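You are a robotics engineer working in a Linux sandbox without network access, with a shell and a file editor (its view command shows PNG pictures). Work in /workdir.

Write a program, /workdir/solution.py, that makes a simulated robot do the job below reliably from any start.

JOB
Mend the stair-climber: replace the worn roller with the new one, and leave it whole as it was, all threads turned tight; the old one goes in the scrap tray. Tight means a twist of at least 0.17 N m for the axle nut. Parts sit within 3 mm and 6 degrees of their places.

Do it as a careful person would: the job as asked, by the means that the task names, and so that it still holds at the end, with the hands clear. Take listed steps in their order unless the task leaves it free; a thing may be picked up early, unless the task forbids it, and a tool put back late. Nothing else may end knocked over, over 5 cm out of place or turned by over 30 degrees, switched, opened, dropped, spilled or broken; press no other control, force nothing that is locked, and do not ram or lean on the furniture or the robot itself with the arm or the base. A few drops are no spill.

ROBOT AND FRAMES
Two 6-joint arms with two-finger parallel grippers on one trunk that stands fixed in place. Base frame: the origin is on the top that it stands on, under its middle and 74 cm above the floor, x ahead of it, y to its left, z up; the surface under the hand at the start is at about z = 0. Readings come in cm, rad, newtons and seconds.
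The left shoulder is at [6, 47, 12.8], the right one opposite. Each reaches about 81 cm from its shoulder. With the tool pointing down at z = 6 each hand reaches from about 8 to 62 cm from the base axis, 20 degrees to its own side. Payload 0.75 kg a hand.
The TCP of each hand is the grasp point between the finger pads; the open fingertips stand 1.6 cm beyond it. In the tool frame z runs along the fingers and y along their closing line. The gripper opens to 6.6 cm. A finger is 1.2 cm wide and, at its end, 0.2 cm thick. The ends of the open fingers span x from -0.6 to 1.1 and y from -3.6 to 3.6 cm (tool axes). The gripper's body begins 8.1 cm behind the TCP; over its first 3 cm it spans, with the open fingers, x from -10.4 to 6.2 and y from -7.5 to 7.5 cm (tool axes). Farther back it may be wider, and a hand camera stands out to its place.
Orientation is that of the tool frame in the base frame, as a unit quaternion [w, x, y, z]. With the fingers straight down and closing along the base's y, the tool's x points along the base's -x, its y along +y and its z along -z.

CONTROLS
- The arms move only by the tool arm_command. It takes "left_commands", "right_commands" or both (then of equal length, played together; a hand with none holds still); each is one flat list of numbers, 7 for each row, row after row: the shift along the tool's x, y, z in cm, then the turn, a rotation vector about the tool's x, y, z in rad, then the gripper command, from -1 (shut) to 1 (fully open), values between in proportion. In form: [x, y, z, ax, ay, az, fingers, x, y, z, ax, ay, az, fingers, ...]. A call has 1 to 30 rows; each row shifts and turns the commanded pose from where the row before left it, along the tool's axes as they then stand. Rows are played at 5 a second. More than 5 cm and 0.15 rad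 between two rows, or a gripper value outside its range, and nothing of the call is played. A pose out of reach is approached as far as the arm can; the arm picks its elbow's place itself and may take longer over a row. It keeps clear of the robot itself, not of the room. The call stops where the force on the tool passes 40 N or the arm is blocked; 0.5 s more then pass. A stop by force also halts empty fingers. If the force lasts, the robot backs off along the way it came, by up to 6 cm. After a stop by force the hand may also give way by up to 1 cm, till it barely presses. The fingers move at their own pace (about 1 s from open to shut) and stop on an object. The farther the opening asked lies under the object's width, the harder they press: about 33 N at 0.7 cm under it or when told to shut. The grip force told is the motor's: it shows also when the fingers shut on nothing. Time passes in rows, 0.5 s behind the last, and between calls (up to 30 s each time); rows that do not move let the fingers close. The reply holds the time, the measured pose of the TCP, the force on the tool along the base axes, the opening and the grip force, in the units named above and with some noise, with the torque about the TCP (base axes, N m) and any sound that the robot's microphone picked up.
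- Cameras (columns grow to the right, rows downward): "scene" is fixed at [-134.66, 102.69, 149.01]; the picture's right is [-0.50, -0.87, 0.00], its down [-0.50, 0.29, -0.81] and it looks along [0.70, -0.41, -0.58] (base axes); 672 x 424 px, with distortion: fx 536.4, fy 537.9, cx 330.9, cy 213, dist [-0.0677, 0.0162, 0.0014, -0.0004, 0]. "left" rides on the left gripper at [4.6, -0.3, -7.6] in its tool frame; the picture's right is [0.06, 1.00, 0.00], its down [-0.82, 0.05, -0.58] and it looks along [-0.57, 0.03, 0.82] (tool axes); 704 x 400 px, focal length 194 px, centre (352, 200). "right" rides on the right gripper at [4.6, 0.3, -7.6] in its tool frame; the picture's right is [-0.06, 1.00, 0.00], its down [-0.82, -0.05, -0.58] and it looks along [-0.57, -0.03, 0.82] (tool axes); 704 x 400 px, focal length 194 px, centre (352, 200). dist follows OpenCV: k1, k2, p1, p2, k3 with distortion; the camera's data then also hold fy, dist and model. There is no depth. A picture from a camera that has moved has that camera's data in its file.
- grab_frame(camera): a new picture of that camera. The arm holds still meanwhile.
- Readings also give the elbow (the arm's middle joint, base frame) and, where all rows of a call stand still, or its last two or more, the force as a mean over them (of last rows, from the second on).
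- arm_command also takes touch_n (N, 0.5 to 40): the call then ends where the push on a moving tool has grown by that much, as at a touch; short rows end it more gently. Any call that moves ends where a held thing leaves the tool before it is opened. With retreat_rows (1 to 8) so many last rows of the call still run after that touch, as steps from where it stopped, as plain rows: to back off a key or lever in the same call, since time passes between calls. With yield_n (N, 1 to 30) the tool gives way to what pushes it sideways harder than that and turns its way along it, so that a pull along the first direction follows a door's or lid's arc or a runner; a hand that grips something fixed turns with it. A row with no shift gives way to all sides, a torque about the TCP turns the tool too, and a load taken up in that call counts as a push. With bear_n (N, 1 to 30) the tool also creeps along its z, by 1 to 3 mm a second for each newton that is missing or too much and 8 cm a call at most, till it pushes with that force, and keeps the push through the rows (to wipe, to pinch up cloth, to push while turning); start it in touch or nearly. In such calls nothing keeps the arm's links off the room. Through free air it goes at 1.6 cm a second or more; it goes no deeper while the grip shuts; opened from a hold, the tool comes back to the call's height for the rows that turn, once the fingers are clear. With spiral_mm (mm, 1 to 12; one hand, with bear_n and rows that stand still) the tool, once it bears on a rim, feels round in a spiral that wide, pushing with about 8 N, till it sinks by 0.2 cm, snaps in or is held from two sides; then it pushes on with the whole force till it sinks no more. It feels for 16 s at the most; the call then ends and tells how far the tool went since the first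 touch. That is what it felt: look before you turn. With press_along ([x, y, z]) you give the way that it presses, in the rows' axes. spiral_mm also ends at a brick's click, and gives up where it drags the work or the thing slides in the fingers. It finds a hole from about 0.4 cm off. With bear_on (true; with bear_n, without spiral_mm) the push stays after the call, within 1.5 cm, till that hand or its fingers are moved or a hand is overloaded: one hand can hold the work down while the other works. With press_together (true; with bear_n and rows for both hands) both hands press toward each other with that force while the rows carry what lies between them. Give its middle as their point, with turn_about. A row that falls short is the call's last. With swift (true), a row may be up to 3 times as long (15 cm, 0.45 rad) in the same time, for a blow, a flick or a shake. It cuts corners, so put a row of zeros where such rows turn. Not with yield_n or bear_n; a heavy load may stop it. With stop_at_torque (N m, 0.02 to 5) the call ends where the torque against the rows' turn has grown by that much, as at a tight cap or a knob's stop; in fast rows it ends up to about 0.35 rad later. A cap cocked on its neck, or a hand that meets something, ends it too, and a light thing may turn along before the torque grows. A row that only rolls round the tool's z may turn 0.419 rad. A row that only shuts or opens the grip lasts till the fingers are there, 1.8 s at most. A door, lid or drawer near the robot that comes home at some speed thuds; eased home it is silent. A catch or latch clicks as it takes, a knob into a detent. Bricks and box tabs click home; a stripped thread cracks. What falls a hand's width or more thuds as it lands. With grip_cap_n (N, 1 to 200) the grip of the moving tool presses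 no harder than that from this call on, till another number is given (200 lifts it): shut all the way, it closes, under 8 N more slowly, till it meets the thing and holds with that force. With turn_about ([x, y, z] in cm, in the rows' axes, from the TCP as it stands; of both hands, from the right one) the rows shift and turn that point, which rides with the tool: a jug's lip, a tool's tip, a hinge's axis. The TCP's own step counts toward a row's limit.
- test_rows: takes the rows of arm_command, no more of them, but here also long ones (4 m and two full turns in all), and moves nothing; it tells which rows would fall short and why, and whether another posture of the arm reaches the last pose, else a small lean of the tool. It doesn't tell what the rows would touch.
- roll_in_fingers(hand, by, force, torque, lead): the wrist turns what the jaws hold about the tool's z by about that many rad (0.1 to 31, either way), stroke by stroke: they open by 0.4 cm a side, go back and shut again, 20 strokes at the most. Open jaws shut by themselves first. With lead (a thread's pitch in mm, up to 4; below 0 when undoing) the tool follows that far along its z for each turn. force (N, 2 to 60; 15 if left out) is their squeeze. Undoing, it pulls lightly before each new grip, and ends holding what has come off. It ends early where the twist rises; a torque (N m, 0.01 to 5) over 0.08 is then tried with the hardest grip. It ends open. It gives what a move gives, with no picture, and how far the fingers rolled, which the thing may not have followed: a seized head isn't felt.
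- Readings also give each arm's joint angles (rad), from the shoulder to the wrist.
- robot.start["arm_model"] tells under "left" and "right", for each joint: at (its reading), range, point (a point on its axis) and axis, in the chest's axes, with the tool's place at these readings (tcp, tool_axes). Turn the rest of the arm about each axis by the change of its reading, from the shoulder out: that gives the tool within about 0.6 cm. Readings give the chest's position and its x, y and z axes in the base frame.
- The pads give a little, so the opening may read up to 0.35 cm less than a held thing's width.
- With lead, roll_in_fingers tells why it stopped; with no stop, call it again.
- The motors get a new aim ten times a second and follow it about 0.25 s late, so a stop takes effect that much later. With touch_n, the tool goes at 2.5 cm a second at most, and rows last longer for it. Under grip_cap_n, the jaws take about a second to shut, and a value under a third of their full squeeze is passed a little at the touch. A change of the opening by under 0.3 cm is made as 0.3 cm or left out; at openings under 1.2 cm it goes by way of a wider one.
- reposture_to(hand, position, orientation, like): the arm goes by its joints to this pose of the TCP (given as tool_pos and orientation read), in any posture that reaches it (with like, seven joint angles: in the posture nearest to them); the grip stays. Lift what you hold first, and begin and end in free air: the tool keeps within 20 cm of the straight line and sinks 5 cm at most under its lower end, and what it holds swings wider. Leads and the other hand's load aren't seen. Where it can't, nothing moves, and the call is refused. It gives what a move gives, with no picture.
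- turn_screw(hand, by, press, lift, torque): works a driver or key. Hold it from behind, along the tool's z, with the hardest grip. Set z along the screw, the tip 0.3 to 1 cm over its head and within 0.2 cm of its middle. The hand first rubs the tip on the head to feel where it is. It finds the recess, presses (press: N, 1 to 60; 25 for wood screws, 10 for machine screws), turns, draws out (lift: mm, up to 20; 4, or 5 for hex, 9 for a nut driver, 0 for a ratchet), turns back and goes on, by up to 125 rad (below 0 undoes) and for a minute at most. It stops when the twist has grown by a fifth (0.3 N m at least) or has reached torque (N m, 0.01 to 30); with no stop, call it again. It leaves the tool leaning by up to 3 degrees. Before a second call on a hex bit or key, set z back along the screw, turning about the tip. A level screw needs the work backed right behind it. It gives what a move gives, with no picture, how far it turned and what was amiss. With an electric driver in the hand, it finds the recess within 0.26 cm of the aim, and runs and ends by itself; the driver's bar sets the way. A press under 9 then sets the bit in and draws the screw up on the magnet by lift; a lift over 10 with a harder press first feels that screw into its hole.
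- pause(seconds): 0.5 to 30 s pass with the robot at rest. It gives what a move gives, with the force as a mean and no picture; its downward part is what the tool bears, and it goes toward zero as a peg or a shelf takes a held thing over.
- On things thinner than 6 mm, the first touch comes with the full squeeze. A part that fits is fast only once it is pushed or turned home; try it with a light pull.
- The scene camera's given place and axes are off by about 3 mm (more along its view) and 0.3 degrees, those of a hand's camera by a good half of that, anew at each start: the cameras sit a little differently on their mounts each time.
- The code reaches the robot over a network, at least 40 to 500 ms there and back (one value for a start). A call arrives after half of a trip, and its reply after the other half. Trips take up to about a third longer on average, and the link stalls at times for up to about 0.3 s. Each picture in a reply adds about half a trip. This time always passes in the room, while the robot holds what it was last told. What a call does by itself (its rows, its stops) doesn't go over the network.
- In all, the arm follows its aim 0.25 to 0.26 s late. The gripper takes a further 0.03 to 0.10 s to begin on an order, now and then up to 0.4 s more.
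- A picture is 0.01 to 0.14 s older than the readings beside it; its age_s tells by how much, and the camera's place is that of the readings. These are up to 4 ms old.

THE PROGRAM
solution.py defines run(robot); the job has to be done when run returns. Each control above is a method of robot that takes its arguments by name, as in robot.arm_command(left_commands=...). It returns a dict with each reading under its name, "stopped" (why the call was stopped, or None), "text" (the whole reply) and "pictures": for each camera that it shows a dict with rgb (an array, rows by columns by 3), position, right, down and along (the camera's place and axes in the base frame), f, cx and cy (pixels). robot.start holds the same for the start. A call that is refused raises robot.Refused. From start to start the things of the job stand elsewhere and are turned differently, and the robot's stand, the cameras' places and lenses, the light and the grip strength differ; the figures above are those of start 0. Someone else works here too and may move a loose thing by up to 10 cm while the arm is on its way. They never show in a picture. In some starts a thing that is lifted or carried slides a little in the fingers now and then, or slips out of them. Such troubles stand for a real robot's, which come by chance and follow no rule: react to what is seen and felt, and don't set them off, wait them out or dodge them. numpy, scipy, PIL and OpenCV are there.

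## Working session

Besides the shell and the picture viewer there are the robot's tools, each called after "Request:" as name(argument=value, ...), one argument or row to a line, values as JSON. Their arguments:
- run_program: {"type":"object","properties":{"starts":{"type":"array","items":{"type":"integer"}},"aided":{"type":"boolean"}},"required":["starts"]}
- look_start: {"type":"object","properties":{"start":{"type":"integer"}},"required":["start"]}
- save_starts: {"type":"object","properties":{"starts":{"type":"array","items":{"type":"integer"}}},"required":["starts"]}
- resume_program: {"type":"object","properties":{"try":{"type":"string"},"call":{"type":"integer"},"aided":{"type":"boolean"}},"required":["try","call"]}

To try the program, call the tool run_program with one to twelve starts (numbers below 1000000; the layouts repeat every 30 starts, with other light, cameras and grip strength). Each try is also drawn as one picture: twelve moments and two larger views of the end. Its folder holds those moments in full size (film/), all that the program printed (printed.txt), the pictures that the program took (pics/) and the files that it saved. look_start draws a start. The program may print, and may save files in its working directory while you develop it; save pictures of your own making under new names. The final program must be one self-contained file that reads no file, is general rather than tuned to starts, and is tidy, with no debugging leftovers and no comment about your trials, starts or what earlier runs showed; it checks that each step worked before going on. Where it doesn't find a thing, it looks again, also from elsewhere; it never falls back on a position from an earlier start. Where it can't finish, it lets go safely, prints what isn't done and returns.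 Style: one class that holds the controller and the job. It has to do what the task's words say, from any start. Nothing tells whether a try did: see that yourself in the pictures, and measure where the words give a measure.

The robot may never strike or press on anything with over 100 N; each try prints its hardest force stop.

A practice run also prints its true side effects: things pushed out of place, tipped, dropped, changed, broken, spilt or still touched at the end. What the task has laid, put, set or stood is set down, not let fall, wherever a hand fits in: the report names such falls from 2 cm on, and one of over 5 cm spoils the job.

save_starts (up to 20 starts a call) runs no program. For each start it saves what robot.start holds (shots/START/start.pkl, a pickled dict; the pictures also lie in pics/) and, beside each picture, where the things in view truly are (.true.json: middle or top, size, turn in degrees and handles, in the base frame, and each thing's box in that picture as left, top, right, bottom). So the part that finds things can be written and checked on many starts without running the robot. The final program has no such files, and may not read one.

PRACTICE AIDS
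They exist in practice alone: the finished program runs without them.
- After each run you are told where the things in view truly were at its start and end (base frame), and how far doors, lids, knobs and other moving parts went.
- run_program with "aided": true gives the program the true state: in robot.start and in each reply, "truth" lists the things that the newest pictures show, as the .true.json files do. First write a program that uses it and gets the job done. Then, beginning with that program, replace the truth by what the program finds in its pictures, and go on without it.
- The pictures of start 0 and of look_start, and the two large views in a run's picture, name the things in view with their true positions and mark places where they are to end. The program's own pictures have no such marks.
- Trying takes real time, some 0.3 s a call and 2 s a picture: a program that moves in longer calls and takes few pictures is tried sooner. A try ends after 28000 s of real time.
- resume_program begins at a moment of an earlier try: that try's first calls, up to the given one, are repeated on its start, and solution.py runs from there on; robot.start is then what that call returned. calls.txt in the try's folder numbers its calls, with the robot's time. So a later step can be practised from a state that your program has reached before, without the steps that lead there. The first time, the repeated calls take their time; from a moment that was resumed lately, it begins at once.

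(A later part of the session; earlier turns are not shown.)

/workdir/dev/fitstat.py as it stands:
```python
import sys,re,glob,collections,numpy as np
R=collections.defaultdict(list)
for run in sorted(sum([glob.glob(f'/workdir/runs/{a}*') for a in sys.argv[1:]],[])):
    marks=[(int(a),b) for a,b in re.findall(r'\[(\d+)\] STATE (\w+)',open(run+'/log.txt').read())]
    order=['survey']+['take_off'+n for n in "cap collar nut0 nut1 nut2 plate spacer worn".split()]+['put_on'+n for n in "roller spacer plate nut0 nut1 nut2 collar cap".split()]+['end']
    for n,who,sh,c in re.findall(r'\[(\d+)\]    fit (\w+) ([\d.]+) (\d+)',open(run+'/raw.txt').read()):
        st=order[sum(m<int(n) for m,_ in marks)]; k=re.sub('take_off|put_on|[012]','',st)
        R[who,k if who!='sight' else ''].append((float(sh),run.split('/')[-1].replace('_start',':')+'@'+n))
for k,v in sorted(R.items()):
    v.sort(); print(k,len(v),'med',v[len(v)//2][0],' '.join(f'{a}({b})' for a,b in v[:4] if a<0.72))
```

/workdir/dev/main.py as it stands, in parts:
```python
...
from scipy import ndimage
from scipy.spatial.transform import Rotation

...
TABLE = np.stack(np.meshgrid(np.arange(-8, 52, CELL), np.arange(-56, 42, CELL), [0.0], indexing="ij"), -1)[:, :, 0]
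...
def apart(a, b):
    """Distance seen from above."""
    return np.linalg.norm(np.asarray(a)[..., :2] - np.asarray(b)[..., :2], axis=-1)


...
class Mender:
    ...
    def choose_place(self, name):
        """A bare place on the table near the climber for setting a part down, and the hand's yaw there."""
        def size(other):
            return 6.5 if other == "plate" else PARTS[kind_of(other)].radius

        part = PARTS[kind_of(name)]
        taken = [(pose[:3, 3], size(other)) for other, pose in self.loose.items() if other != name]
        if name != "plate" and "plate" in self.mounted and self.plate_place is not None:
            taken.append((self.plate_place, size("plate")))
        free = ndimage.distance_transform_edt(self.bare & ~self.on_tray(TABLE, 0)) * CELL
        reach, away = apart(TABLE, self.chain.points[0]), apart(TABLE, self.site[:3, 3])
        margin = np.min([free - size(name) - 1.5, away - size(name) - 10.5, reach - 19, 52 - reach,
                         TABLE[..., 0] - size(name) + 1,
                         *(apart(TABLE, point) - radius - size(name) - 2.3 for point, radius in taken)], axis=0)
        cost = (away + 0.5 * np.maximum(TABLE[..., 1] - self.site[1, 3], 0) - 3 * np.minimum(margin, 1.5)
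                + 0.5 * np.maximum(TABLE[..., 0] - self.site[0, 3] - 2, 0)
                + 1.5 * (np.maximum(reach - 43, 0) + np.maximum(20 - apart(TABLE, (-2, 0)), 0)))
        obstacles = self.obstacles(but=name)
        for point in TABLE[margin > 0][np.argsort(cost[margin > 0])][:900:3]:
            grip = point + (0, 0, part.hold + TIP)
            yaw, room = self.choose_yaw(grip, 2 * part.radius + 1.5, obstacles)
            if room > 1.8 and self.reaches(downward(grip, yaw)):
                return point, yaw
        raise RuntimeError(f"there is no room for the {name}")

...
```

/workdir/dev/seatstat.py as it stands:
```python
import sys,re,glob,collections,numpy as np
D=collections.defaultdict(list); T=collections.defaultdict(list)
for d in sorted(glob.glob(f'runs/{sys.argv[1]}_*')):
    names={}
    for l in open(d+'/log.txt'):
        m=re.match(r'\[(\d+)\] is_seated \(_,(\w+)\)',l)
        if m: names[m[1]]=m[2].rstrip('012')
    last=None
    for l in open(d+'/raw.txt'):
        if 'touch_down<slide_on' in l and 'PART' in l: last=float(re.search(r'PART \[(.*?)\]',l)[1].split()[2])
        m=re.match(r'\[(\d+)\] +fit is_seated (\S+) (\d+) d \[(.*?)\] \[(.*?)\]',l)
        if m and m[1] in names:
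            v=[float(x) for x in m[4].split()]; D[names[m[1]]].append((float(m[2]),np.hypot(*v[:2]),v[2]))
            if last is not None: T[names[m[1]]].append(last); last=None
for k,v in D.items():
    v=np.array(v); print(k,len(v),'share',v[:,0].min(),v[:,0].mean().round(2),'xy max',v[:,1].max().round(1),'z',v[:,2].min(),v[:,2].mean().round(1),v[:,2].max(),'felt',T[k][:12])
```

View /workdir/m.png

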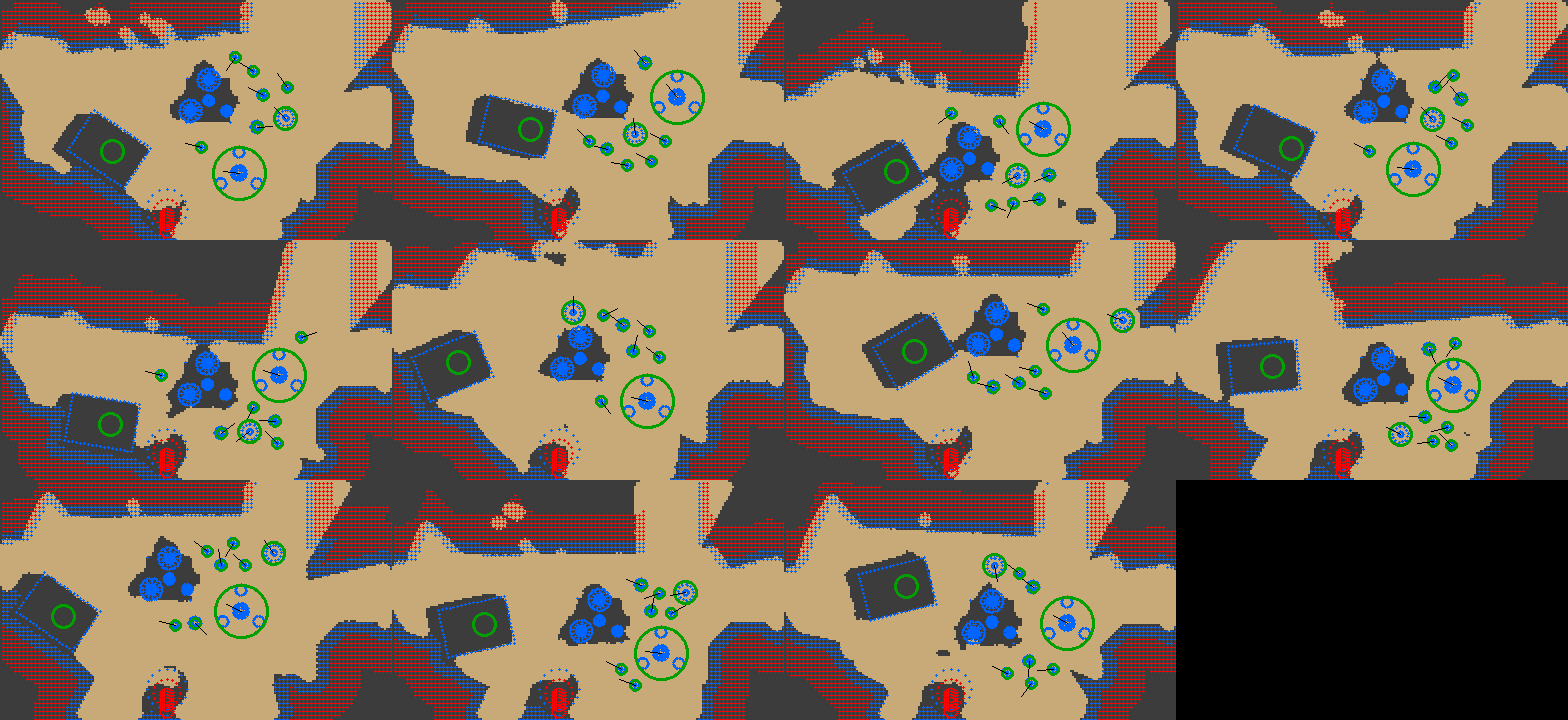

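```bash
cd /workdir && cat dev/main.py dev/wrap.py > solution.py && python3 -c "import ast;ast.parse(open('solution.py').read())"
```

```text
(no output)
```

```bash
cd /workdir && python3 - <<'E'
s=open('dev/main.py').read()
def rep(a,b,n=1):
    global s
    assert s.count(a)==n,(s.count(a),a)
    s=s.replace(a,b)
rep('''        cost = (away + 0.5 * np.maximum(TABLE[..., 1] - self.site[1, 3], 0) - 3 * np.minimum(margin, 1.5)
                + 0.5 * np.maximum(TABLE[..., 0] - self.site[0, 3] - 2, 0)
                + 1.5 * (np.maximum(reach - 43, 0) + np.maximum(20 - apart(TABLE, (-2, 0)), 0)))
''','''        leeway = cKDTree(self.walls[:, :2]).query(TABLE[..., :2])[0]
        leeway = np.min([leeway + 6 * (reach < 28), 57 - reach, apart(TABLE, (-2, 0)) - 6], axis=0)
        cost = 0.5 * away - 3 * np.minimum(margin, 1.5) - 1.5 * np.minimum(leeway, 15)
''')
rep('from scipy.spatial.transform','from scipy.spatial import cKDTree\nfrom scipy.spatial.transform')
rep('"""A bare place on the table near the climber for setting a part down, and the hand\'s yaw there."""','"""A bare place for setting a part down, with leeway all around, and the hand\'s yaw there."""')
open('dev/main.py','w').write(s)
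E
cd dev && python3 t9.py 2>&1 | grep TRUE | cut -c1-250
```

```text
   TRUE room nuts [ 4.8 10.  10. ] parks [ 9.8  6.9 10.  10.  10.  10.  10.  10. ]
   TRUE room nuts [ 9. 10. 10.] parks [10.  10.  10.  10.  10.  10.   5.8 10. ]
   TRUE room nuts [ 5.7 10.  10. ] parks [10.  10.   3.7  8.2 10.   2.8 10.  10. ]
   TRUE room nuts [ 2.2 10.  10. ] parks [ 6.2 10.  10.  10.   4.2 10.  10.  10. ]
   TRUE room nuts [ 4.  10.   8.6] parks [10.   4.3 10.  10.   5.8  3.7  7.  10. ]
   TRUE room nuts [10. 10. 10.] parks [10.  10.  10.   5.1 10.   7.9 10.   3.4]
   TRUE room nuts [ 4.3 10.  10. ] parks [10. 10. 10. 10. 10. 10. 10. 10.]
   TRUE room nuts [ 3.6 10.  10. ] parks [10.  10.  10.  10.   3.8  5.6 10.  10. ]
   TRUE room nuts [ 5.4 10.  10. ] parks [ 9.4 10.  10.  10.  10.  10.  10.   4.6]
   TRUE room nuts [ 6.2 10.  10. ] parks [ 5.9 10.  10.  10.   3.5 10.   3.1  8.5]
```

View /workdir/m.png

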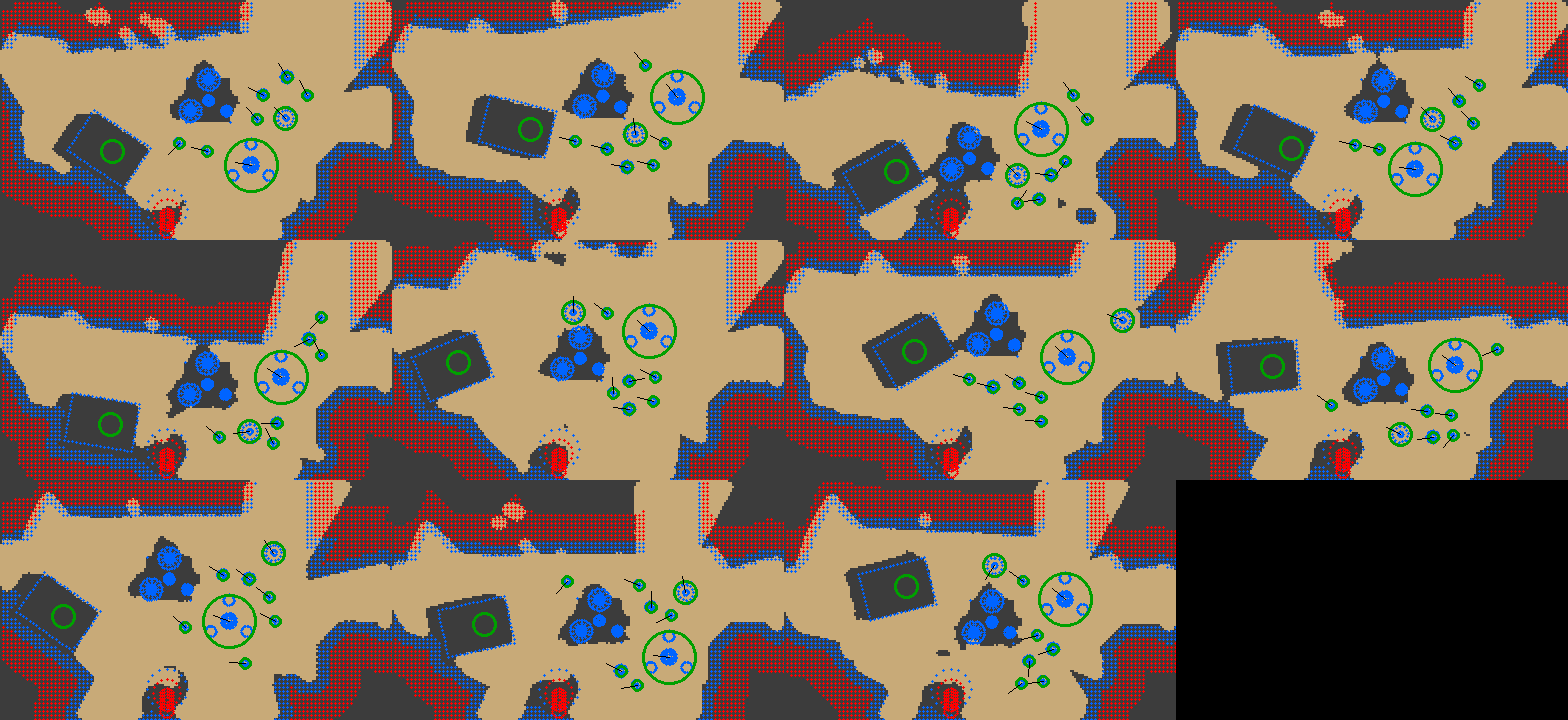

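```bash
cd /workdir && cat dev/main.py dev/wrap.py > solution.py
```

```text
(no output)
```

Request:
run_program(
  starts=[12,13,14,17,18,19,20,21,22,23,24,25],
  aided=true,
)

```text
start 12: the program ran to its end; ended at 1136 s after 782 calls; force stops 0; side effects: none; picture: runs/021_start12/film.png
truly, at the start (base frame, cm): inner star plate middle [17.8, -10.0, 5.4], turned -90.0 degrees; trolley roller middle [21.7, -10.0, 4.7], turned -90.0 degrees; brass spacer middle [21.7, -10.0, 6.2], turned -90.0 degrees; trolley roller middle [13.9, -5.5, 4.7], turned -90.0 degrees; roller middle [23.5, -24.9, 1.0], turned -69.0 degrees; outer star plate middle [17.8, -10.0, 7.5], turned -90.0 degrees; hub collar middle [16.5, -10.0, 8.7], turned -90.0 degrees; axle nut middle [21.7, -10.0, 8.0], turned -90.0 degrees; axle nut middle [13.9, -5.5, 8.0], turned -90.0 degrees; axle nut middle [13.9, -14.5, 8.0], turned -90.0 degrees; hub cap middle [16.5, -10.0, 10.2], turned -90.0 degrees; worn roller middle [13.9, -14.5, 4.7], turned -90.0 degrees; scrap top [14.1, 16.8, 0.4], turned -59.0 degrees; climber leaflet middle [45.5, -3.4, 13.3], turned -94.0 degrees
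truly, at the end (base frame, cm): inner star plate middle [17.9, -10.0, 5.4], turned -91.0 degrees; trolley roller middle [21.8, -10.2, 4.7], turned -91.0 degrees; trolley roller middle [14.0, -5.4, 4.7], turned -90.0 degrees; roller middle [13.9, -14.4, 4.7], turned -31.0 degrees; outer star plate middle [17.9, -10.0, 7.5], turned -92.0 degrees; hub collar middle [16.5, -10.0, 8.7], turned -90.0 degrees; axle nut middle [21.8, -10.1, 8.0], turned 89.0 degrees; axle nut middle [14.1, -5.4, 8.0], turned 69.0 degrees; axle nut middle [13.9, -14.4, 8.0], turned 96.0 degrees; hub cap middle [16.5, -10.0, 10.2], turned 90.0 degrees; worn roller middle [14.1, 17.2, 1.4], turned -69.0 degrees; scrap top [14.1, 16.8, 0.4], turned -59.0 degrees; climber leaflet middle [45.5, -3.4, 13.3], turned -94.0 degrees; scrap tray middle [14.1, 16.8, 1.5], turned -59.0 degrees
The stair-climber is mended.

start 13: the program ran to its end; ended at 1204 s after 792 calls; force stops 0; side effects: none; picture: runs/021_start13/film.png
truly, at the start (base frame, cm): inner star plate middle [27.8, -10.0, 5.4], turned -90.0 degrees; trolley roller middle [31.7, -10.0, 4.7], turned -90.0 degrees; brass spacer middle [31.7, -10.0, 6.2], turned -90.0 degrees; trolley roller middle [23.9, -5.5, 4.7], turned -90.0 degrees; roller middle [26.4, -27.4, 1.0], turned 156.0 degrees; outer star plate middle [27.8, -10.0, 7.5], turned -90.0 degrees; hub collar middle [26.5, -10.0, 8.7], turned -90.0 degrees; axle nut middle [31.7, -10.0, 8.0], turned -90.0 degrees; axle nut middle [23.9, -5.5, 8.0], turned -90.0 degrees; axle nut middle [23.9, -14.5, 8.0], turned -90.0 degrees; hub cap middle [26.5, -10.0, 10.2], turned -90.0 degrees; worn roller middle [23.9, -14.5, 4.7], turned -90.0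 degrees; scrap top [13.6, 15.5, 0.4], turned -123.0 degrees; climber leaflet middle [51.4, -20.7, 13.3], turned -87.0 degrees; scrap tray middle [13.6, 15.5, 1.5], turned -123.0 degrees
truly, at the end (base frame, cm): inner star plate middle [27.8, -10.0, 5.4], turned -92.0 degrees; trolley roller middle [31.7, -10.2, 4.7], turned -94.0 degrees; trolley roller middle [24.1, -5.4, 4.7], turned -91.0 degrees; roller middle [23.7, -14.4, 4.7], turned 144.0 degrees; outer star plate middle [27.9, -10.0, 7.5], turned -92.0 degrees; hub collar middle [26.5, -10.0, 8.7], turned -90.0 degrees; axle nut middle [31.7, -10.1, 8.0], turned 84.0 degrees; axle nut middle [24.1, -5.4, 8.0], turned 140.0 degrees; axle nut middle [23.8, -14.4, 8.0], turned 85.0 degrees; hub cap middle [26.5, -10.0, 10.2], turned -119.0 degrees; worn roller middle [12.6, 13.7, 1.4], turned -76.0 degrees; scrap top [13.6, 15.5, 0.4], turned -123.0 degrees; climber leaflet middle [51.4, -20.7, 13.3], turned -87.0 degrees; scrap tray middle [13.6, 15.5, 1.5], turned -123.0 degrees
The stair-climber is mended.

start 14: the program ran to its end; ended at 1105 s after 808 calls; force stops 0; side effects: none; picture: runs/021_start14/film.png
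truly, at the start (base frame, cm): inner star plate middle [17.8, -5.0, 5.4], turned -90.0 degrees; trolley roller middle [21.7, -5.0, 4.7], turned -90.0 degrees; brass spacer middle [21.7, -5.0, 6.2], turned -90.0 degrees; trolley roller middle [13.9, -0.5, 4.7], turned -90.0 degrees; roller middle [12.1, -23.2, 1.0], turned -15.0 degrees; outer star plate middle [17.8, -5.0, 7.5], turned -90.0 degrees; hub collar middle [16.5, -5.0, 8.7], turned -90.0 degrees; axle nut middle [21.7, -5.0, 8.0], turned -90.0 degrees; axle nut middle [13.9, -0.5, 8.0], turned -90.0 degrees; axle nut middle [13.9, -9.5, 8.0], turned -90.0 degrees; hub cap middle [16.5, -5.0, 10.2], turned -90.0 degrees; worn roller middle [13.9, -9.5, 4.7], turned -90.0 degrees; climber leaflet middle [46.6, -1.7, 13.3], turned -90.0 degrees; scrap tray middle [20.3, 23.2, 1.5], turned -94.0 degrees
truly, at the end (base frame, cm): inner star plate middle [17.7, -5.0, 5.4], turned -92.0 degrees; trolley roller middle [21.7, -5.1, 4.7], turned -92.0 degrees; trolley roller middle [14.0, -0.4, 4.7], turned -92.0 degrees; roller middle [13.7, -9.4, 4.7], turned -33.0 degrees; brass spacer middle [13.7, -9.4, 6.2], turned -97.0 degrees; outer star plate middle [17.8, -5.0, 7.5], turned -91.0 degrees; hub collar middle [16.5, -5.0, 8.7], turned -75.0 degrees; axle nut middle [21.6, -5.1, 8.0], turned 93.0 degrees; axle nut middle [14.0, -0.4, 8.0], turned 95.0 degrees; axle nut middle [13.7, -9.4, 8.0], turned 77.0 degrees; hub cap middle [16.5, -5.0, 10.2], turned -90.0 degrees; worn roller middle [20.3, 19.1, 1.4], turned -76.0 degrees; scrap top [20.3, 23.2, 0.4], turned -94.0 degrees; scrap tray middle [20.3, 23.2, 1.5], turned -94.0 degrees; climber leaflet middle [46.6, -1.7, 13.3], turned -90.0 degrees
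The stair-climber is mended.

start 17: the program ran to its end; ended at 1235 s after 805 calls; force stops 0; side effects: none; picture: runs/021_start17/film.png
truly, at the start (base frame, cm): inner star plate middle [17.8, -10.0, 5.4], turned -90.0 degrees; trolley roller middle [21.7, -10.0, 4.7], turned -90.0 degrees; trolley roller middle [13.9, -5.5, 4.7], turned -90.0 degrees; roller middle [16.0, -24.0, 1.0], turned -22.0 degrees; outer star plate middle [17.8, -10.0, 7.5], turned -90.0 degrees; hub collar middle [16.5, -10.0, 8.7], turned -90.0 degrees; axle nut middle [21.7, -10.0, 8.0], turned -90.0 degrees; axle nut middle [13.9, -5.5, 8.0], turned -90.0 degrees; axle nut middle [13.9, -14.5, 8.0], turned -90.0 degrees; hub cap middle [16.5, -10.0, 10.2], turned -90.0 degrees; worn roller middle [13.9, -14.5, 4.7], turned -90.0 degrees; scrap top [18.9, 22.5, 0.4], turned -87.0 degrees; climber leaflet middle [43.6, -14.6, 13.3], turned -100.0 degrees; scrap tray middle [18.9, 22.5, 1.5], turned -87.0 degrees
truly, at the end (base frame, cm): inner star plate middle [17.8, -10.0, 5.4], turned -92.0 degrees; trolley roller middle [21.7, -10.2, 4.7], turned -92.0 degrees; trolley roller middle [14.1, -5.4, 4.7], turned -90.0 degrees; roller middle [13.7, -14.4, 4.7], turned 1.0 degrees; outer star plate middle [17.9, -10.0, 7.5], turned -92.0 degrees; hub collar middle [16.5, -10.0, 8.7], turned -91.0 degrees; axle nut middle [21.7, -10.1, 8.0], turned -163.0 degrees; axle nut middle [14.1, -5.3, 8.0], turned 167.0 degrees; axle nut middle [13.7, -14.3, 8.0], turned 89.0 degrees; hub cap middle [16.5, -10.0, 10.2], turned -89.0 degrees; worn roller middle [19.1, 19.9, 1.4], turned -73.0 degrees; scrap top [18.9, 22.5, 0.4], turned -87.0 degrees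; climber leaflet middle [43.6, -14.6, 13.3], turned -100.0 degrees; scrap tray middle [18.9, 22.5, 1.5], turned -87.0 degrees
The stair-climber is mended.

start 18: the program ran to its end; ended at 1105 s after 815 calls; force stops 0; side effects: none; picture: runs/021_start18/film.png
truly, at the start (base frame, cm): inner star plate middle [27.8, -10.0, 5.4], turned -90.0 degrees; trolley roller middle [31.7, -10.0, 4.7], turned -90.0 degrees; brass spacer middle [31.7, -10.0, 6.2], turned -90.0 degrees; trolley roller middle [23.9, -5.5, 4.7], turned -90.0 degrees; roller middle [8.5, -23.6, 1.0], turned 111.0 degrees; outer star plate middle [27.8, -10.0, 7.5], turned -90.0 degrees; hub collar middle [26.5, -10.0, 8.7], turned -90.0 degrees; axle nut middle [31.7, -10.0, 8.0], turned -90.0 degrees; axle nut middle [23.9, -5.5, 8.0], turned -90.0 degrees; axle nut middle [23.9, -14.5, 8.0], turned -90.0 degrees; hub cap middle [26.5, -10.0, 10.2], turned -90.0 degrees; worn roller middle [23.9, -14.5, 4.7], turned -90.0 degrees; scrap top [22.8, 11.9, 0.4], turned -122.0 degrees; scrap tray middle [22.8, 11.9, 1.5], turned -122.0 degrees; climber leaflet middle [54.0, -22.4, 13.3], turned -86.0 degrees
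truly, at the end (base frame, cm): inner star plate middle [27.8, -10.0, 5.4], turned -92.0 degrees; trolley roller middle [31.6, -10.2, 4.7], turned -96.0 degrees; brass spacer middle [31.6, -10.2, 6.2], turned -92.0 degrees; trolley roller middle [24.1, -5.3, 4.7], turned -94.0 degrees; roller middle [23.7, -14.4, 4.7], turned 83.0 degrees; outer star plate middle [27.8, -10.0, 7.5], turned -93.0 degrees; hub collar middle [26.5, -10.1, 8.7], turned -91.0 degrees; axle nut middle [31.7, -10.1, 8.0], turned 111.0 degrees; axle nut middle [24.0, -5.3, 8.0], turned 130.0 degrees; axle nut middle [23.7, -14.3, 8.0], turned 81.0 degrees; hub cap middle [26.5, -10.0, 10.2], turned -89.0 degrees; worn roller middle [22.9, 12.0, 1.4], turned -80.0 degrees; scrap top [22.8, 11.9, 0.4], turned -122.0 degrees; climber leaflet middle [54.0, -22.4, 13.3], turned -86.0 degrees; scrap tray middle [22.8, 11.9, 1.5], turned -122.0 degrees
take off the nut0: the fingers did not get around the nut0
The stair-climber is mended.

start 19: the program ran to its end; ended at 1179 s after 782 calls; force stops 0; side effects: none; picture: runs/021_start19/film.png
truly, at the start (base frame, cm): inner star plate middle [17.8, -10.0, 5.4], turned -90.0 degrees; trolley roller middle [21.7, -10.0, 4.7], turned -90.0 degrees; brass spacer middle [21.7, -10.0, 6.2], turned -90.0 degrees; trolley roller middle [13.9, -5.5, 4.7], turned -90.0 degrees; roller middle [24.0, -26.2, 1.0], turned -130.0 degrees; outer star plate middle [17.8, -10.0, 7.5], turned -90.0 degrees; hub collar middle [16.5, -10.0, 8.7], turned -90.0 degrees; axle nut middle [21.7, -10.0, 8.0], turned -90.0 degrees; axle nut middle [13.9, -5.5, 8.0], turned -90.0 degrees; axle nut middle [13.9, -14.5, 8.0], turned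 -90.0 degrees; hub cap middle [16.5, -10.0, 10.2], turned -90.0 degrees; worn roller middle [13.9, -14.5, 4.7], turned -90.0 degrees; scrap top [17.7, 12.8, 0.4], turned -81.0 degrees; climber leaflet middle [43.3, -18.2, 13.3], turned -94.0 degrees
truly, at the end (base frame, cm): inner star plate middle [17.8, -10.0, 5.4], turned -92.0 degrees; trolley roller middle [21.7, -10.2, 4.7], turned -97.0 degrees; trolley roller middle [14.1, -5.3, 4.7], turned -94.0 degrees; roller middle [13.7, -14.3, 4.7], turned -163.0 degrees; outer star plate middle [17.8, -10.0, 7.5], turned -92.0 degrees; hub collar middle [16.4, -10.1, 8.7], turned -165.0 degrees; axle nut middle [21.7, -10.1, 8.0], turned 44.0 degrees; axle nut middle [14.1, -5.3, 8.0], turned 94.0 degrees; axle nut middle [13.7, -14.3, 8.0], turned 96.0 degrees; hub cap middle [16.5, -10.0, 10.2], turned -91.0 degrees; worn roller middle [17.5, 12.4, 1.4], turned -72.0 degrees; scrap top [17.7, 12.8, 0.4], turned -81.0 degrees; climber leaflet middle [43.3, -18.2, 13.3], turned -94.0 degrees; scrap tray middle [17.7, 12.8, 1.5], turned -81.0 degrees
The stair-climber is mended.

start 20: the program ran to its end; ended at 1206 s after 791 calls; force stops 0; side effects: none; picture: runs/021_start20/film.png
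truly, at the start (base frame, cm): inner star plate middle [27.8, -10.0, 5.4], turned -90.0 degrees; trolley roller middle [31.7, -10.0, 4.7], turned -90.0 degrees; brass spacer middle [31.7, -10.0, 6.2], turned -90.0 degrees; trolley roller middle [23.9, -5.5, 4.7], turned -90.0 degrees; brass spacer middle [23.9, -5.5, 6.2], turned -90.0 degrees; roller middle [22.4, -26.9, 1.0], turned 108.0 degrees; brass spacer middle [23.9, -14.5, 6.2], turned -90.0 degrees; outer star plate middle [27.8, -10.0, 7.5], turned -90.0 degrees; hub collar middle [26.5, -10.0, 8.7], turned -90.0 degrees; axle nut middle [31.7, -10.0, 8.0], turned -90.0 degrees; axle nut middle [23.9, -5.5, 8.0], turned -90.0 degrees; axle nut middle [23.9, -14.5, 8.0], turned -90.0 degrees; hub cap middle [26.5, -10.0, 10.2], turned -90.0 degrees; worn roller middle [23.9, -14.5, 4.7], turned -90.0 degrees; scrap top [18.4, 14.1, 0.4], turned -97.0 degrees; climber leaflet middle [53.7, 0.8, 13.3], turned -74.0 degrees
truly, at the end (base frame, cm): inner star plate middle [27.8, -10.0, 5.4], turned -92.0 degrees; trolley roller middle [31.6, -10.2, 4.7], turned -96.0 degrees; brass spacer middle [31.7, -10.1, 6.2], turned -91.0 degrees; trolley roller middle [24.1, -5.3, 4.7], turned -94.0 degrees; brass spacer middle [24.1, -5.4, 6.2], turned -97.0 degrees; roller middle [23.7, -14.3, 4.7], turned 100.0 degrees; brass spacer middle [23.7, -14.3, 6.2], turned -55.0 degrees; outer star plate middle [27.8, -10.0, 7.5], turned -92.0 degrees; hub collar middle [26.5, -10.1, 8.7], turned 152.0 degrees; axle nut middle [31.7, -10.1, 8.0], turned 81.0 degrees; axle nut middle [24.1, -5.3, 8.0], turned 92.0 degrees; axle nut middle [23.7, -14.3, 8.0], turned 84.0 degrees; hub cap middle [26.5, -10.0, 10.2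], turned -90.0 degrees; worn roller middle [18.0, 11.7, 1.4], turned -73.0 degrees; scrap top [18.4, 14.1, 0.4], turned -97.0 degrees; scrap tray middle [18.4, 14.1, 1.5], turned -97.0 degrees
put on the collar: the collar is not where it was seen
The stair-climber is mended.

start 21: the program ran to its end; ended at 1408 s after 783 calls; force stops 0; side effects: none; picture: runs/021_start21/film.png
truly, at the start (base frame, cm): inner star plate middle [22.8, -10.0, 5.4], turned -90.0 degrees; trolley roller middle [26.7, -10.0, 4.7], turned -90.0 degrees; trolley roller middle [18.9, -5.5, 4.7], turned -90.0 degrees; roller middle [18.0, -27.4, 1.0], turned 54.0 degrees; outer star plate middle [22.8, -10.0, 7.5], turned -90.0 degrees; hub collar middle [21.5, -10.0, 8.7], turned -90.0 degrees; axle nut middle [26.7, -10.0, 8.0], turned -90.0 degrees; axle nut middle [18.9, -5.5, 8.0], turned -90.0 degrees; axle nut middle [18.9, -14.5, 8.0], turned -90.0 degrees; hub cap middle [21.5, -10.0, 10.2], turned -90.0 degrees; worn roller middle [18.9, -14.5, 4.7], turned -90.0 degrees; scrap top [23.8, 17.2, 0.4], turned -78.0 degrees; climber leaflet middle [48.7, -19.8, 13.3], turned -71.0 degrees; scrap tray middle [23.8, 17.2, 1.5], turned -78.0 degrees
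truly, at the end (base frame, cm): inner star plate middle [22.8, -10.0, 5.4], turned -92.0 degrees; trolley roller middle [26.7, -10.1, 4.7], turned -93.0 degrees; trolley roller middle [19.0, -5.4, 4.7], turned -93.0 degrees; roller middle [18.8, -14.4, 4.7], turned 56.0 degrees; outer star plate middle [22.8, -10.0, 7.5], turned -91.0 degrees; hub collar middle [21.5, -10.1, 8.7], turned -94.0 degrees; axle nut middle [26.7, -10.1, 8.0], turned 90.0 degrees; axle nut middle [19.1, -5.4, 8.0], turned 94.0 degrees; axle nut middle [18.7, -14.4, 8.0], turned 88.0 degrees; hub cap middle [21.5, -10.0, 10.2], turned -120.0 degrees; worn roller middle [24.2, 15.9, 1.4], turned -80.0 degrees; scrap top [23.8, 17.2, 0.4], turned -78.0 degrees; climber leaflet middle [48.7, -19.8, 13.3], turned -71.0 degrees; scrap tray middle [23.8, 17.2, 1.5], turned -78.0 degrees
The stair-climber is mended.

start 22: the program ran to its end; ended at 1278 s after 797 calls; force stops 0; side effects: none; picture: runs/021_start22/film.png
truly, at the start (base frame, cm): inner star plate middle [17.8, -10.0, 5.4], turned -90.0 degrees; trolley roller middle [21.7, -10.0, 4.7], turned -90.0 degrees; trolley roller middle [13.9, -5.5, 4.7], turned -90.0 degrees; roller middle [19.7, -25.4, 1.0], turned 136.0 degrees; outer star plate middle [17.8, -10.0, 7.5], turned -90.0 degrees; axle nut middle [21.7, -10.0, 8.0], turned -90.0 degrees; axle nut middle [13.9, -5.5, 8.0], turned -90.0 degrees; axle nut middle [13.9, -14.5, 8.0], turned -90.0 degrees; hub cap middle [16.5, -10.0, 10.2], turned -90.0 degrees; worn roller middle [13.9, -14.5, 4.7], turned -90.0 degrees; climber leaflet middle [48.0, -6.9, 13.3], turned -93.0 degrees
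truly, at the end (base frame, cm): inner star plate middle [17.9, -10.0, 5.4], turned -91.0 degrees; trolley roller middle [21.8, -10.1, 4.7], turned -89.0 degrees; trolley roller middle [14.1, -5.5, 4.7], turned -88.0 degrees; roller middle [13.9, -14.5, 4.7], turned 132.0 degrees; outer star plate middle [17.9, -10.0, 7.5], turned -91.0 degrees; hub collar middle [16.5, -10.0, 8.7], turned -90.0 degrees; axle nut middle [21.8, -10.1, 8.0], turned 92.0 degrees; axle nut middle [14.1, -5.4, 8.0], turned 70.0 degrees; axle nut middle [13.9, -14.4, 8.0], turned 66.0 degrees; hub cap middle [16.5, -10.0, 10.2], turned -90.0 degrees; worn roller middle [19.6, 12.1, 1.4], turned -74.0 degrees; scrap top [18.3, 14.2, 0.4], turned -59.0 degrees; climber leaflet middle [48.0, -6.9, 13.3], turned -93.0 degrees; scrap tray middle [18.3, 14.2, 1.5], turned -59.0 degrees
The stair-climber is mended.

start 23: the program ran to its end; ended at 1327 s after 798 calls; force stops 0; side effects: none; picture: runs/021_start23/film.png
truly, at the start (base frame, cm): inner star plate middle [22.8, -5.0, 5.4], turned -90.0 degrees; trolley roller middle [26.7, -5.0, 4.7], turned -90.0 degrees; trolley roller middle [18.9, -0.5, 4.7], turned -90.0 degrees; roller middle [6.4, -17.5, 1.0], turned 153.0 degrees; outer star plate middle [22.8, -5.0, 7.5], turned -90.0 degrees; hub collar middle [21.5, -5.0, 8.7], turned -90.0 degrees; axle nut middle [26.7, -5.0, 8.0], turned -90.0 degrees; axle nut middle [18.9, -0.5, 8.0], turned -90.0 degrees; axle nut middle [18.9, -9.5, 8.0], turned -90.0 degrees; hub cap middle [21.5, -5.0, 10.2], turned -90.0 degrees; worn roller middle [18.9, -9.5, 4.7], turned -90.0 degrees; scrap top [9.6, 18.3, 0.4], turned -57.0 degrees; climber leaflet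 middle [47.2, -16.1, 13.3], turned -78.0 degrees; scrap tray middle [9.6, 18.3, 1.5], turned -57.0 degrees
truly, at the end (base frame, cm): inner star plate middle [22.8, -5.0, 5.4], turned -92.0 degrees; trolley roller middle [26.7, -5.1, 4.7], turned -91.0 degrees; trolley roller middle [19.1, -0.3, 4.7], turned -92.0 degrees; roller middle [18.8, -9.3, 4.7], turned 76.0 degrees; outer star plate middle [22.9, -5.0, 7.5], turned -92.0 degrees; hub collar middle [21.5, -5.0, 8.7], turned -93.0 degrees; axle nut middle [26.7, -5.1, 8.0], turned 114.0 degrees; axle nut middle [19.1, -0.3, 8.0], turned 95.0 degrees; axle nut middle [18.7, -9.3, 8.0], turned 91.0 degrees; hub cap middle [21.5, -5.0, 10.2], turned 20.0 degrees; worn roller middle [9.4, 18.2, 1.4], turned -63.0 degrees; scrap top [9.6, 18.3, 0.4], turned -57.0 degrees; climber leaflet middle [47.2, -16.1, 13.3], turned -78.0 degrees; scrap tray middle [9.6, 18.3, 1.5], turned -57.0 degrees
The stair-climber is mended.

start 24: the program ran to its end; ended at 1155 s after 805 calls; force stops 0; side effects: none; picture: runs/021_start24/film.png
truly, at the start (base frame, cm): inner star plate middle [22.8, -10.0, 5.4], turned -90.0 degrees; trolley roller middle [26.7, -10.0, 4.7], turned -90.0 degrees; trolley roller middle [18.9, -5.5, 4.7], turned -90.0 degrees; roller middle [19.7, -29.5, 1.0], turned 145.0 degrees; outer star plate middle [22.8, -10.0, 7.5], turned -90.0 degrees; hub collar middle [21.5, -10.0, 8.7], turned -90.0 degrees; axle nut middle [26.7, -10.0, 8.0], turned -90.0 degrees; axle nut middle [18.9, -5.5, 8.0], turned -90.0 degrees; axle nut middle [18.9, -14.5, 8.0], turned -90.0 degrees; hub cap middle [21.5, -10.0, 10.2], turned -90.0 degrees; worn roller middle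 [18.9, -14.5, 4.7], turned -90.0 degrees; scrap top [23.3, 12.1, 0.4], turned -87.0 degrees; scrap tray middle [23.3, 12.1, 1.5], turned -87.0 degrees; climber leaflet middle [48.3, -10.9, 13.3], turned -85.0 degrees
truly, at the end (base frame, cm): inner star plate middle [22.9, -10.0, 5.4], turned -92.0 degrees; trolley roller middle [26.8, -10.1, 4.7], turned -92.0 degrees; trolley roller middle [19.1, -5.5, 4.7], turned -91.0 degrees; roller middle [18.8, -14.4, 4.7], turned 151.0 degrees; outer star plate middle [22.9, -10.0, 7.5], turned -92.0 degrees; hub collar middle [21.4, -10.0, 8.7], turned -92.0 degrees; axle nut middle [26.8, -10.1, 8.0], turned 82.0 degrees; axle nut middle [19.1, -5.4, 8.0], turned 90.0 degrees; axle nut middle [18.8, -14.4, 8.0], turned 90.0 degrees; hub cap middle [21.5, -10.0, 10.2], turned 126.0 degrees; worn roller middle [23.1, 10.6, 1.4], turned -78.0 degrees; scrap top [23.3, 12.1, 0.4], turned -87.0 degrees; climber leaflet middle [48.3, -10.9, 13.3], turned -85.0 degrees; scrap tray middle [23.3, 12.1, 1.5], turned -87.0 degrees
put on the cap: the cap is not where it was seen
The stair-climber is mended.

start 25: the program ran to its end; ended at 1355 s after 808 calls; force stops 0; side effects: none; picture: runs/021_start25/film.png
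truly, at the start (base frame, cm): inner star plate middle [17.8, -10.0, 5.4], turned -90.0 degrees; trolley roller middle [21.7, -10.0, 4.7], turned -90.0 degrees; trolley roller middle [13.9, -5.5, 4.7], turned -90.0 degrees; roller middle [21.5, -34.3, 1.0], turned -36.0 degrees; outer star plate middle [17.8, -10.0, 7.5], turned -90.0 degrees; hub collar middle [16.5, -10.0, 8.7], turned -90.0 degrees; axle nut middle [21.7, -10.0, 8.0], turned -90.0 degrees; axle nut middle [13.9, -5.5, 8.0], turned -90.0 degrees; axle nut middle [13.9, -14.5, 8.0], turned -90.0 degrees; hub cap middle [16.5, -10.0, 10.2], turned -90.0 degrees; worn roller middle [13.9, -14.5, 4.7], turned -90.0 degrees; scrap top [13.1, 21.4, 0.4], turned -112.0 degrees; climber leaflet middle [42.8, -12.4, 13.3], turned -82.0 degrees; scrap tray middle [13.1, 21.4, 1.5], turned -112.0 degrees
truly, at the end (base frame, cm): inner star plate middle [17.8, -10.0, 5.4], turned -91.0 degrees; trolley roller middle [21.7, -10.1, 4.7], turned -89.0 degrees; trolley roller middle [14.0, -5.5, 4.7], turned -92.0 degrees; roller middle [13.8, -14.5, 4.7], turned -17.0 degrees; outer star plate middle [17.9, -10.0, 7.5], turned -91.0 degrees; hub collar middle [16.4, -10.0, 8.7], turned -91.0 degrees; axle nut middle [21.7, -10.1, 8.0], turned 37.0 degrees; axle nut middle [14.0, -5.5, 8.0], turned -83.0 degrees; axle nut middle [13.8, -14.5, 8.0], turned 31.0 degrees; hub cap middle [16.5, -10.0, 10.2], turned -91.0 degrees; worn roller middle [11.7, 17.6, 1.4], turned -68.0 degrees; scrap top [13.1, 21.4, 0.4], turned -112.0 degrees; climber leaflet middle [42.8, -12.4, 13.3], turned -82.0 degrees; scrap tray middle [13.1, 21.4, 1.5], turned -112.0 degrees
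put on the nut1: the nut1 is not where it was seen
The stair-climber is mended.
```

```bash
cd /workdir && cp dev/main.py dev/main_v5.py && python3 dev/seatstat.py 021 && python3 dev/fitstat.py 021 2>&1 | cut -c1-200 | head -30; for r in runs/021_*; do echo $r $(grep STATE $r/log.txt | tail -1) $(grep -c feel_around $r/log.txt) $(grep -o "heard: [a-z]*" $r/log.txt | cut -c8- | tr '\n' ' ') $(grep -c press_home $r/log.txt); done
```

```text
roller 12 share 0.82 0.86 xy max 0.7 z 0.2 0.4 0.7 felt [1.1, -0.1, 1.4, 0.9, -0.1, 1.0, 0.2, 0.8, 0.5, 0.5, 0.6, 1.0]
spacer 12 share 0.69 0.75 xy max 1.0 z -2.0 -0.5 0.6 felt [-0.0, -0.6, 0.1, 0.9, -1.1, 0.2, -0.7, -0.4, -0.9, -0.9, -0.7, -0.9]
plate 12 share 0.64 0.73 xy max 1.4 z -0.2 0.1 0.5 felt [0.9, 2.1, 0.9, 0.9, 0.3, 0.6, 0.9, 0.7, 0.7, 0.8, 1.2, 1.0]
nut 36 share 0.66 0.88 xy max 1.1 z -0.7 1.3 2.9 felt []
collar 12 share 0.73 0.86 xy max 1.2 z -0.6 0.3 1.3 felt [0.9, 0.1, -0.2, 0.1, 0.4, -0.4, 1.4, -0.0, 0.2, 0.1, 0.9, 0.9]
cap 12 share 0.83 0.9 xy max 0.5 z 0.1 0.4 1.2 felt []
('fit_loose', 'cap') 40 med 1.0 0.0(021:24@761) 0.44(021:24@768) 0.47(021:24@768)
('fit_loose', 'collar') 42 med 0.78 0.0(021:20@712) 0.08(021:20@719) 0.12(021:20@719) 0.26(021:20@719)
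('fit_loose', 'nut') 114 med 0.81 0.0(021:25@559) 0.0(021:25@569) 0.05(021:25@569) 0.06(021:25@567)
('fit_loose', 'plate') 36 med 0.92 
('fit_loose', 'roller') 24 med 0.85 0.65(021:23@365) 0.71(021:14@368)
('fit_loose', 'spacer') 36 med 0.88 0.64(021:19@409) 0.68(021:19@326) 0.68(021:23@326) 0.69(021:19@403)
('fit_loose', 'survey') 56 med 0.89 0.1(021:21@19) 0.59(021:23@19) 0.69(021:18@19)
('fit_loose', 'worn') 17 med 0.88 0.0(021:24@356) 0.01(021:18@379) 0.1(021:13@361) 0.1(021:22@360)
('fit_tray', 'survey') 108 med 0.96 
('fit_tray', 'worn') 12 med 0.97 
('is_seated', 'cap') 12 med 0.91 
('is_seated', 'collar') 12 med 0.87 
('is_seated', 'nut') 36 med 0.89 0.66(021:12@705)
('is_seated', 'plate') 12 med 0.73 0.64(021:20@482) 0.7(021:14@491) 0.7(021:22@488) 0.71(021:18@510)
('is_seated', 'roller') 12 med 0.85 
('is_seated', 'spacer') 12 med 0.74 0.69(021:13@459) 0.7(021:24@444) 0.71(021:14@453) 0.71(021:17@450)
('look_in_hand', 'cap') 64 med 0.98 
('look_in_hand', 'collar') 78 med 0.87 0.49(021:25@67) 0.51(021:19@69) 0.51(021:19@69) 0.51(021:19@725)
('look_in_hand', 'nut') 361 med 0.76 0.34(021:21@256) 0.44(021:18@611) 0.58(021:18@214) 0.58(021:18@214)
('look_in_hand', 'plate') 97 med 0.75 0.65(021:20@288) 0.65(021:20@288) 0.65(021:22@464) 0.66(021:20@467)
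('look_in_hand', 'roller') 107 med 0.71 0.65(021:13@379) 0.65(021:18@395) 0.65(021:19@372) 0.65(021:19@379)
('look_in_hand', 'spacer') 99 med 0.83 0.59(021:25@429) 0.61(021:25@429) 0.65(021:13@439) 0.65(021:23@435)
('look_in_hand', 'worn') 30 med 0.78 0.52(021:18@364) 0.68(021:21@340) 0.7(021:18@364) 0.7(021:24@342)
('sight', '') 847 med 0.85 0.7(021:12@334) 0.7(021:12@659) 0.7(021:20@344) 0.7(021:23@336)
runs/021_start12 [781] STATE put_oncap real 2478 clock 1132.7 0 pop snap 0
runs/021_start13 [791] STATE put_oncap real 2588 clock 1199.9 3 pop snap 0
runs/021_start14 [807] STATE put_oncap real 2481 clock 1101.6 3 pop snap 0
runs/021_start17 [804] STATE put_oncap real 2630 clock 1231.3 0 pop snap 0
runs/021_start18 [814] STATE put_oncap real 2375 clock 1101.5 0 pop snap 0
runs/021_start19 [781] STATE put_oncap real 2501 clock 1174.9 0 pop snap 0
runs/021_start20 [790] STATE put_oncap real 2490 clock 1202.3 1 pop snap 0
runs/021_start21 [782] STATE put_oncap real 2777 clock 1403.8 0 pop snap 0
runs/021_start22 [796] STATE put_oncap real 2634 clock 1273.5 1 pop snap 0
runs/021_start23 [797] STATE put_oncap real 2718 clock 1322.8 1 pop snap 0
runs/021_start24 [804] STATE put_oncap real 2455 clock 1152.1 1 pop snap 0
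runs/021_start25 [807] STATE put_oncap real 2710 clock 1351.2 0 pop snap 0
```

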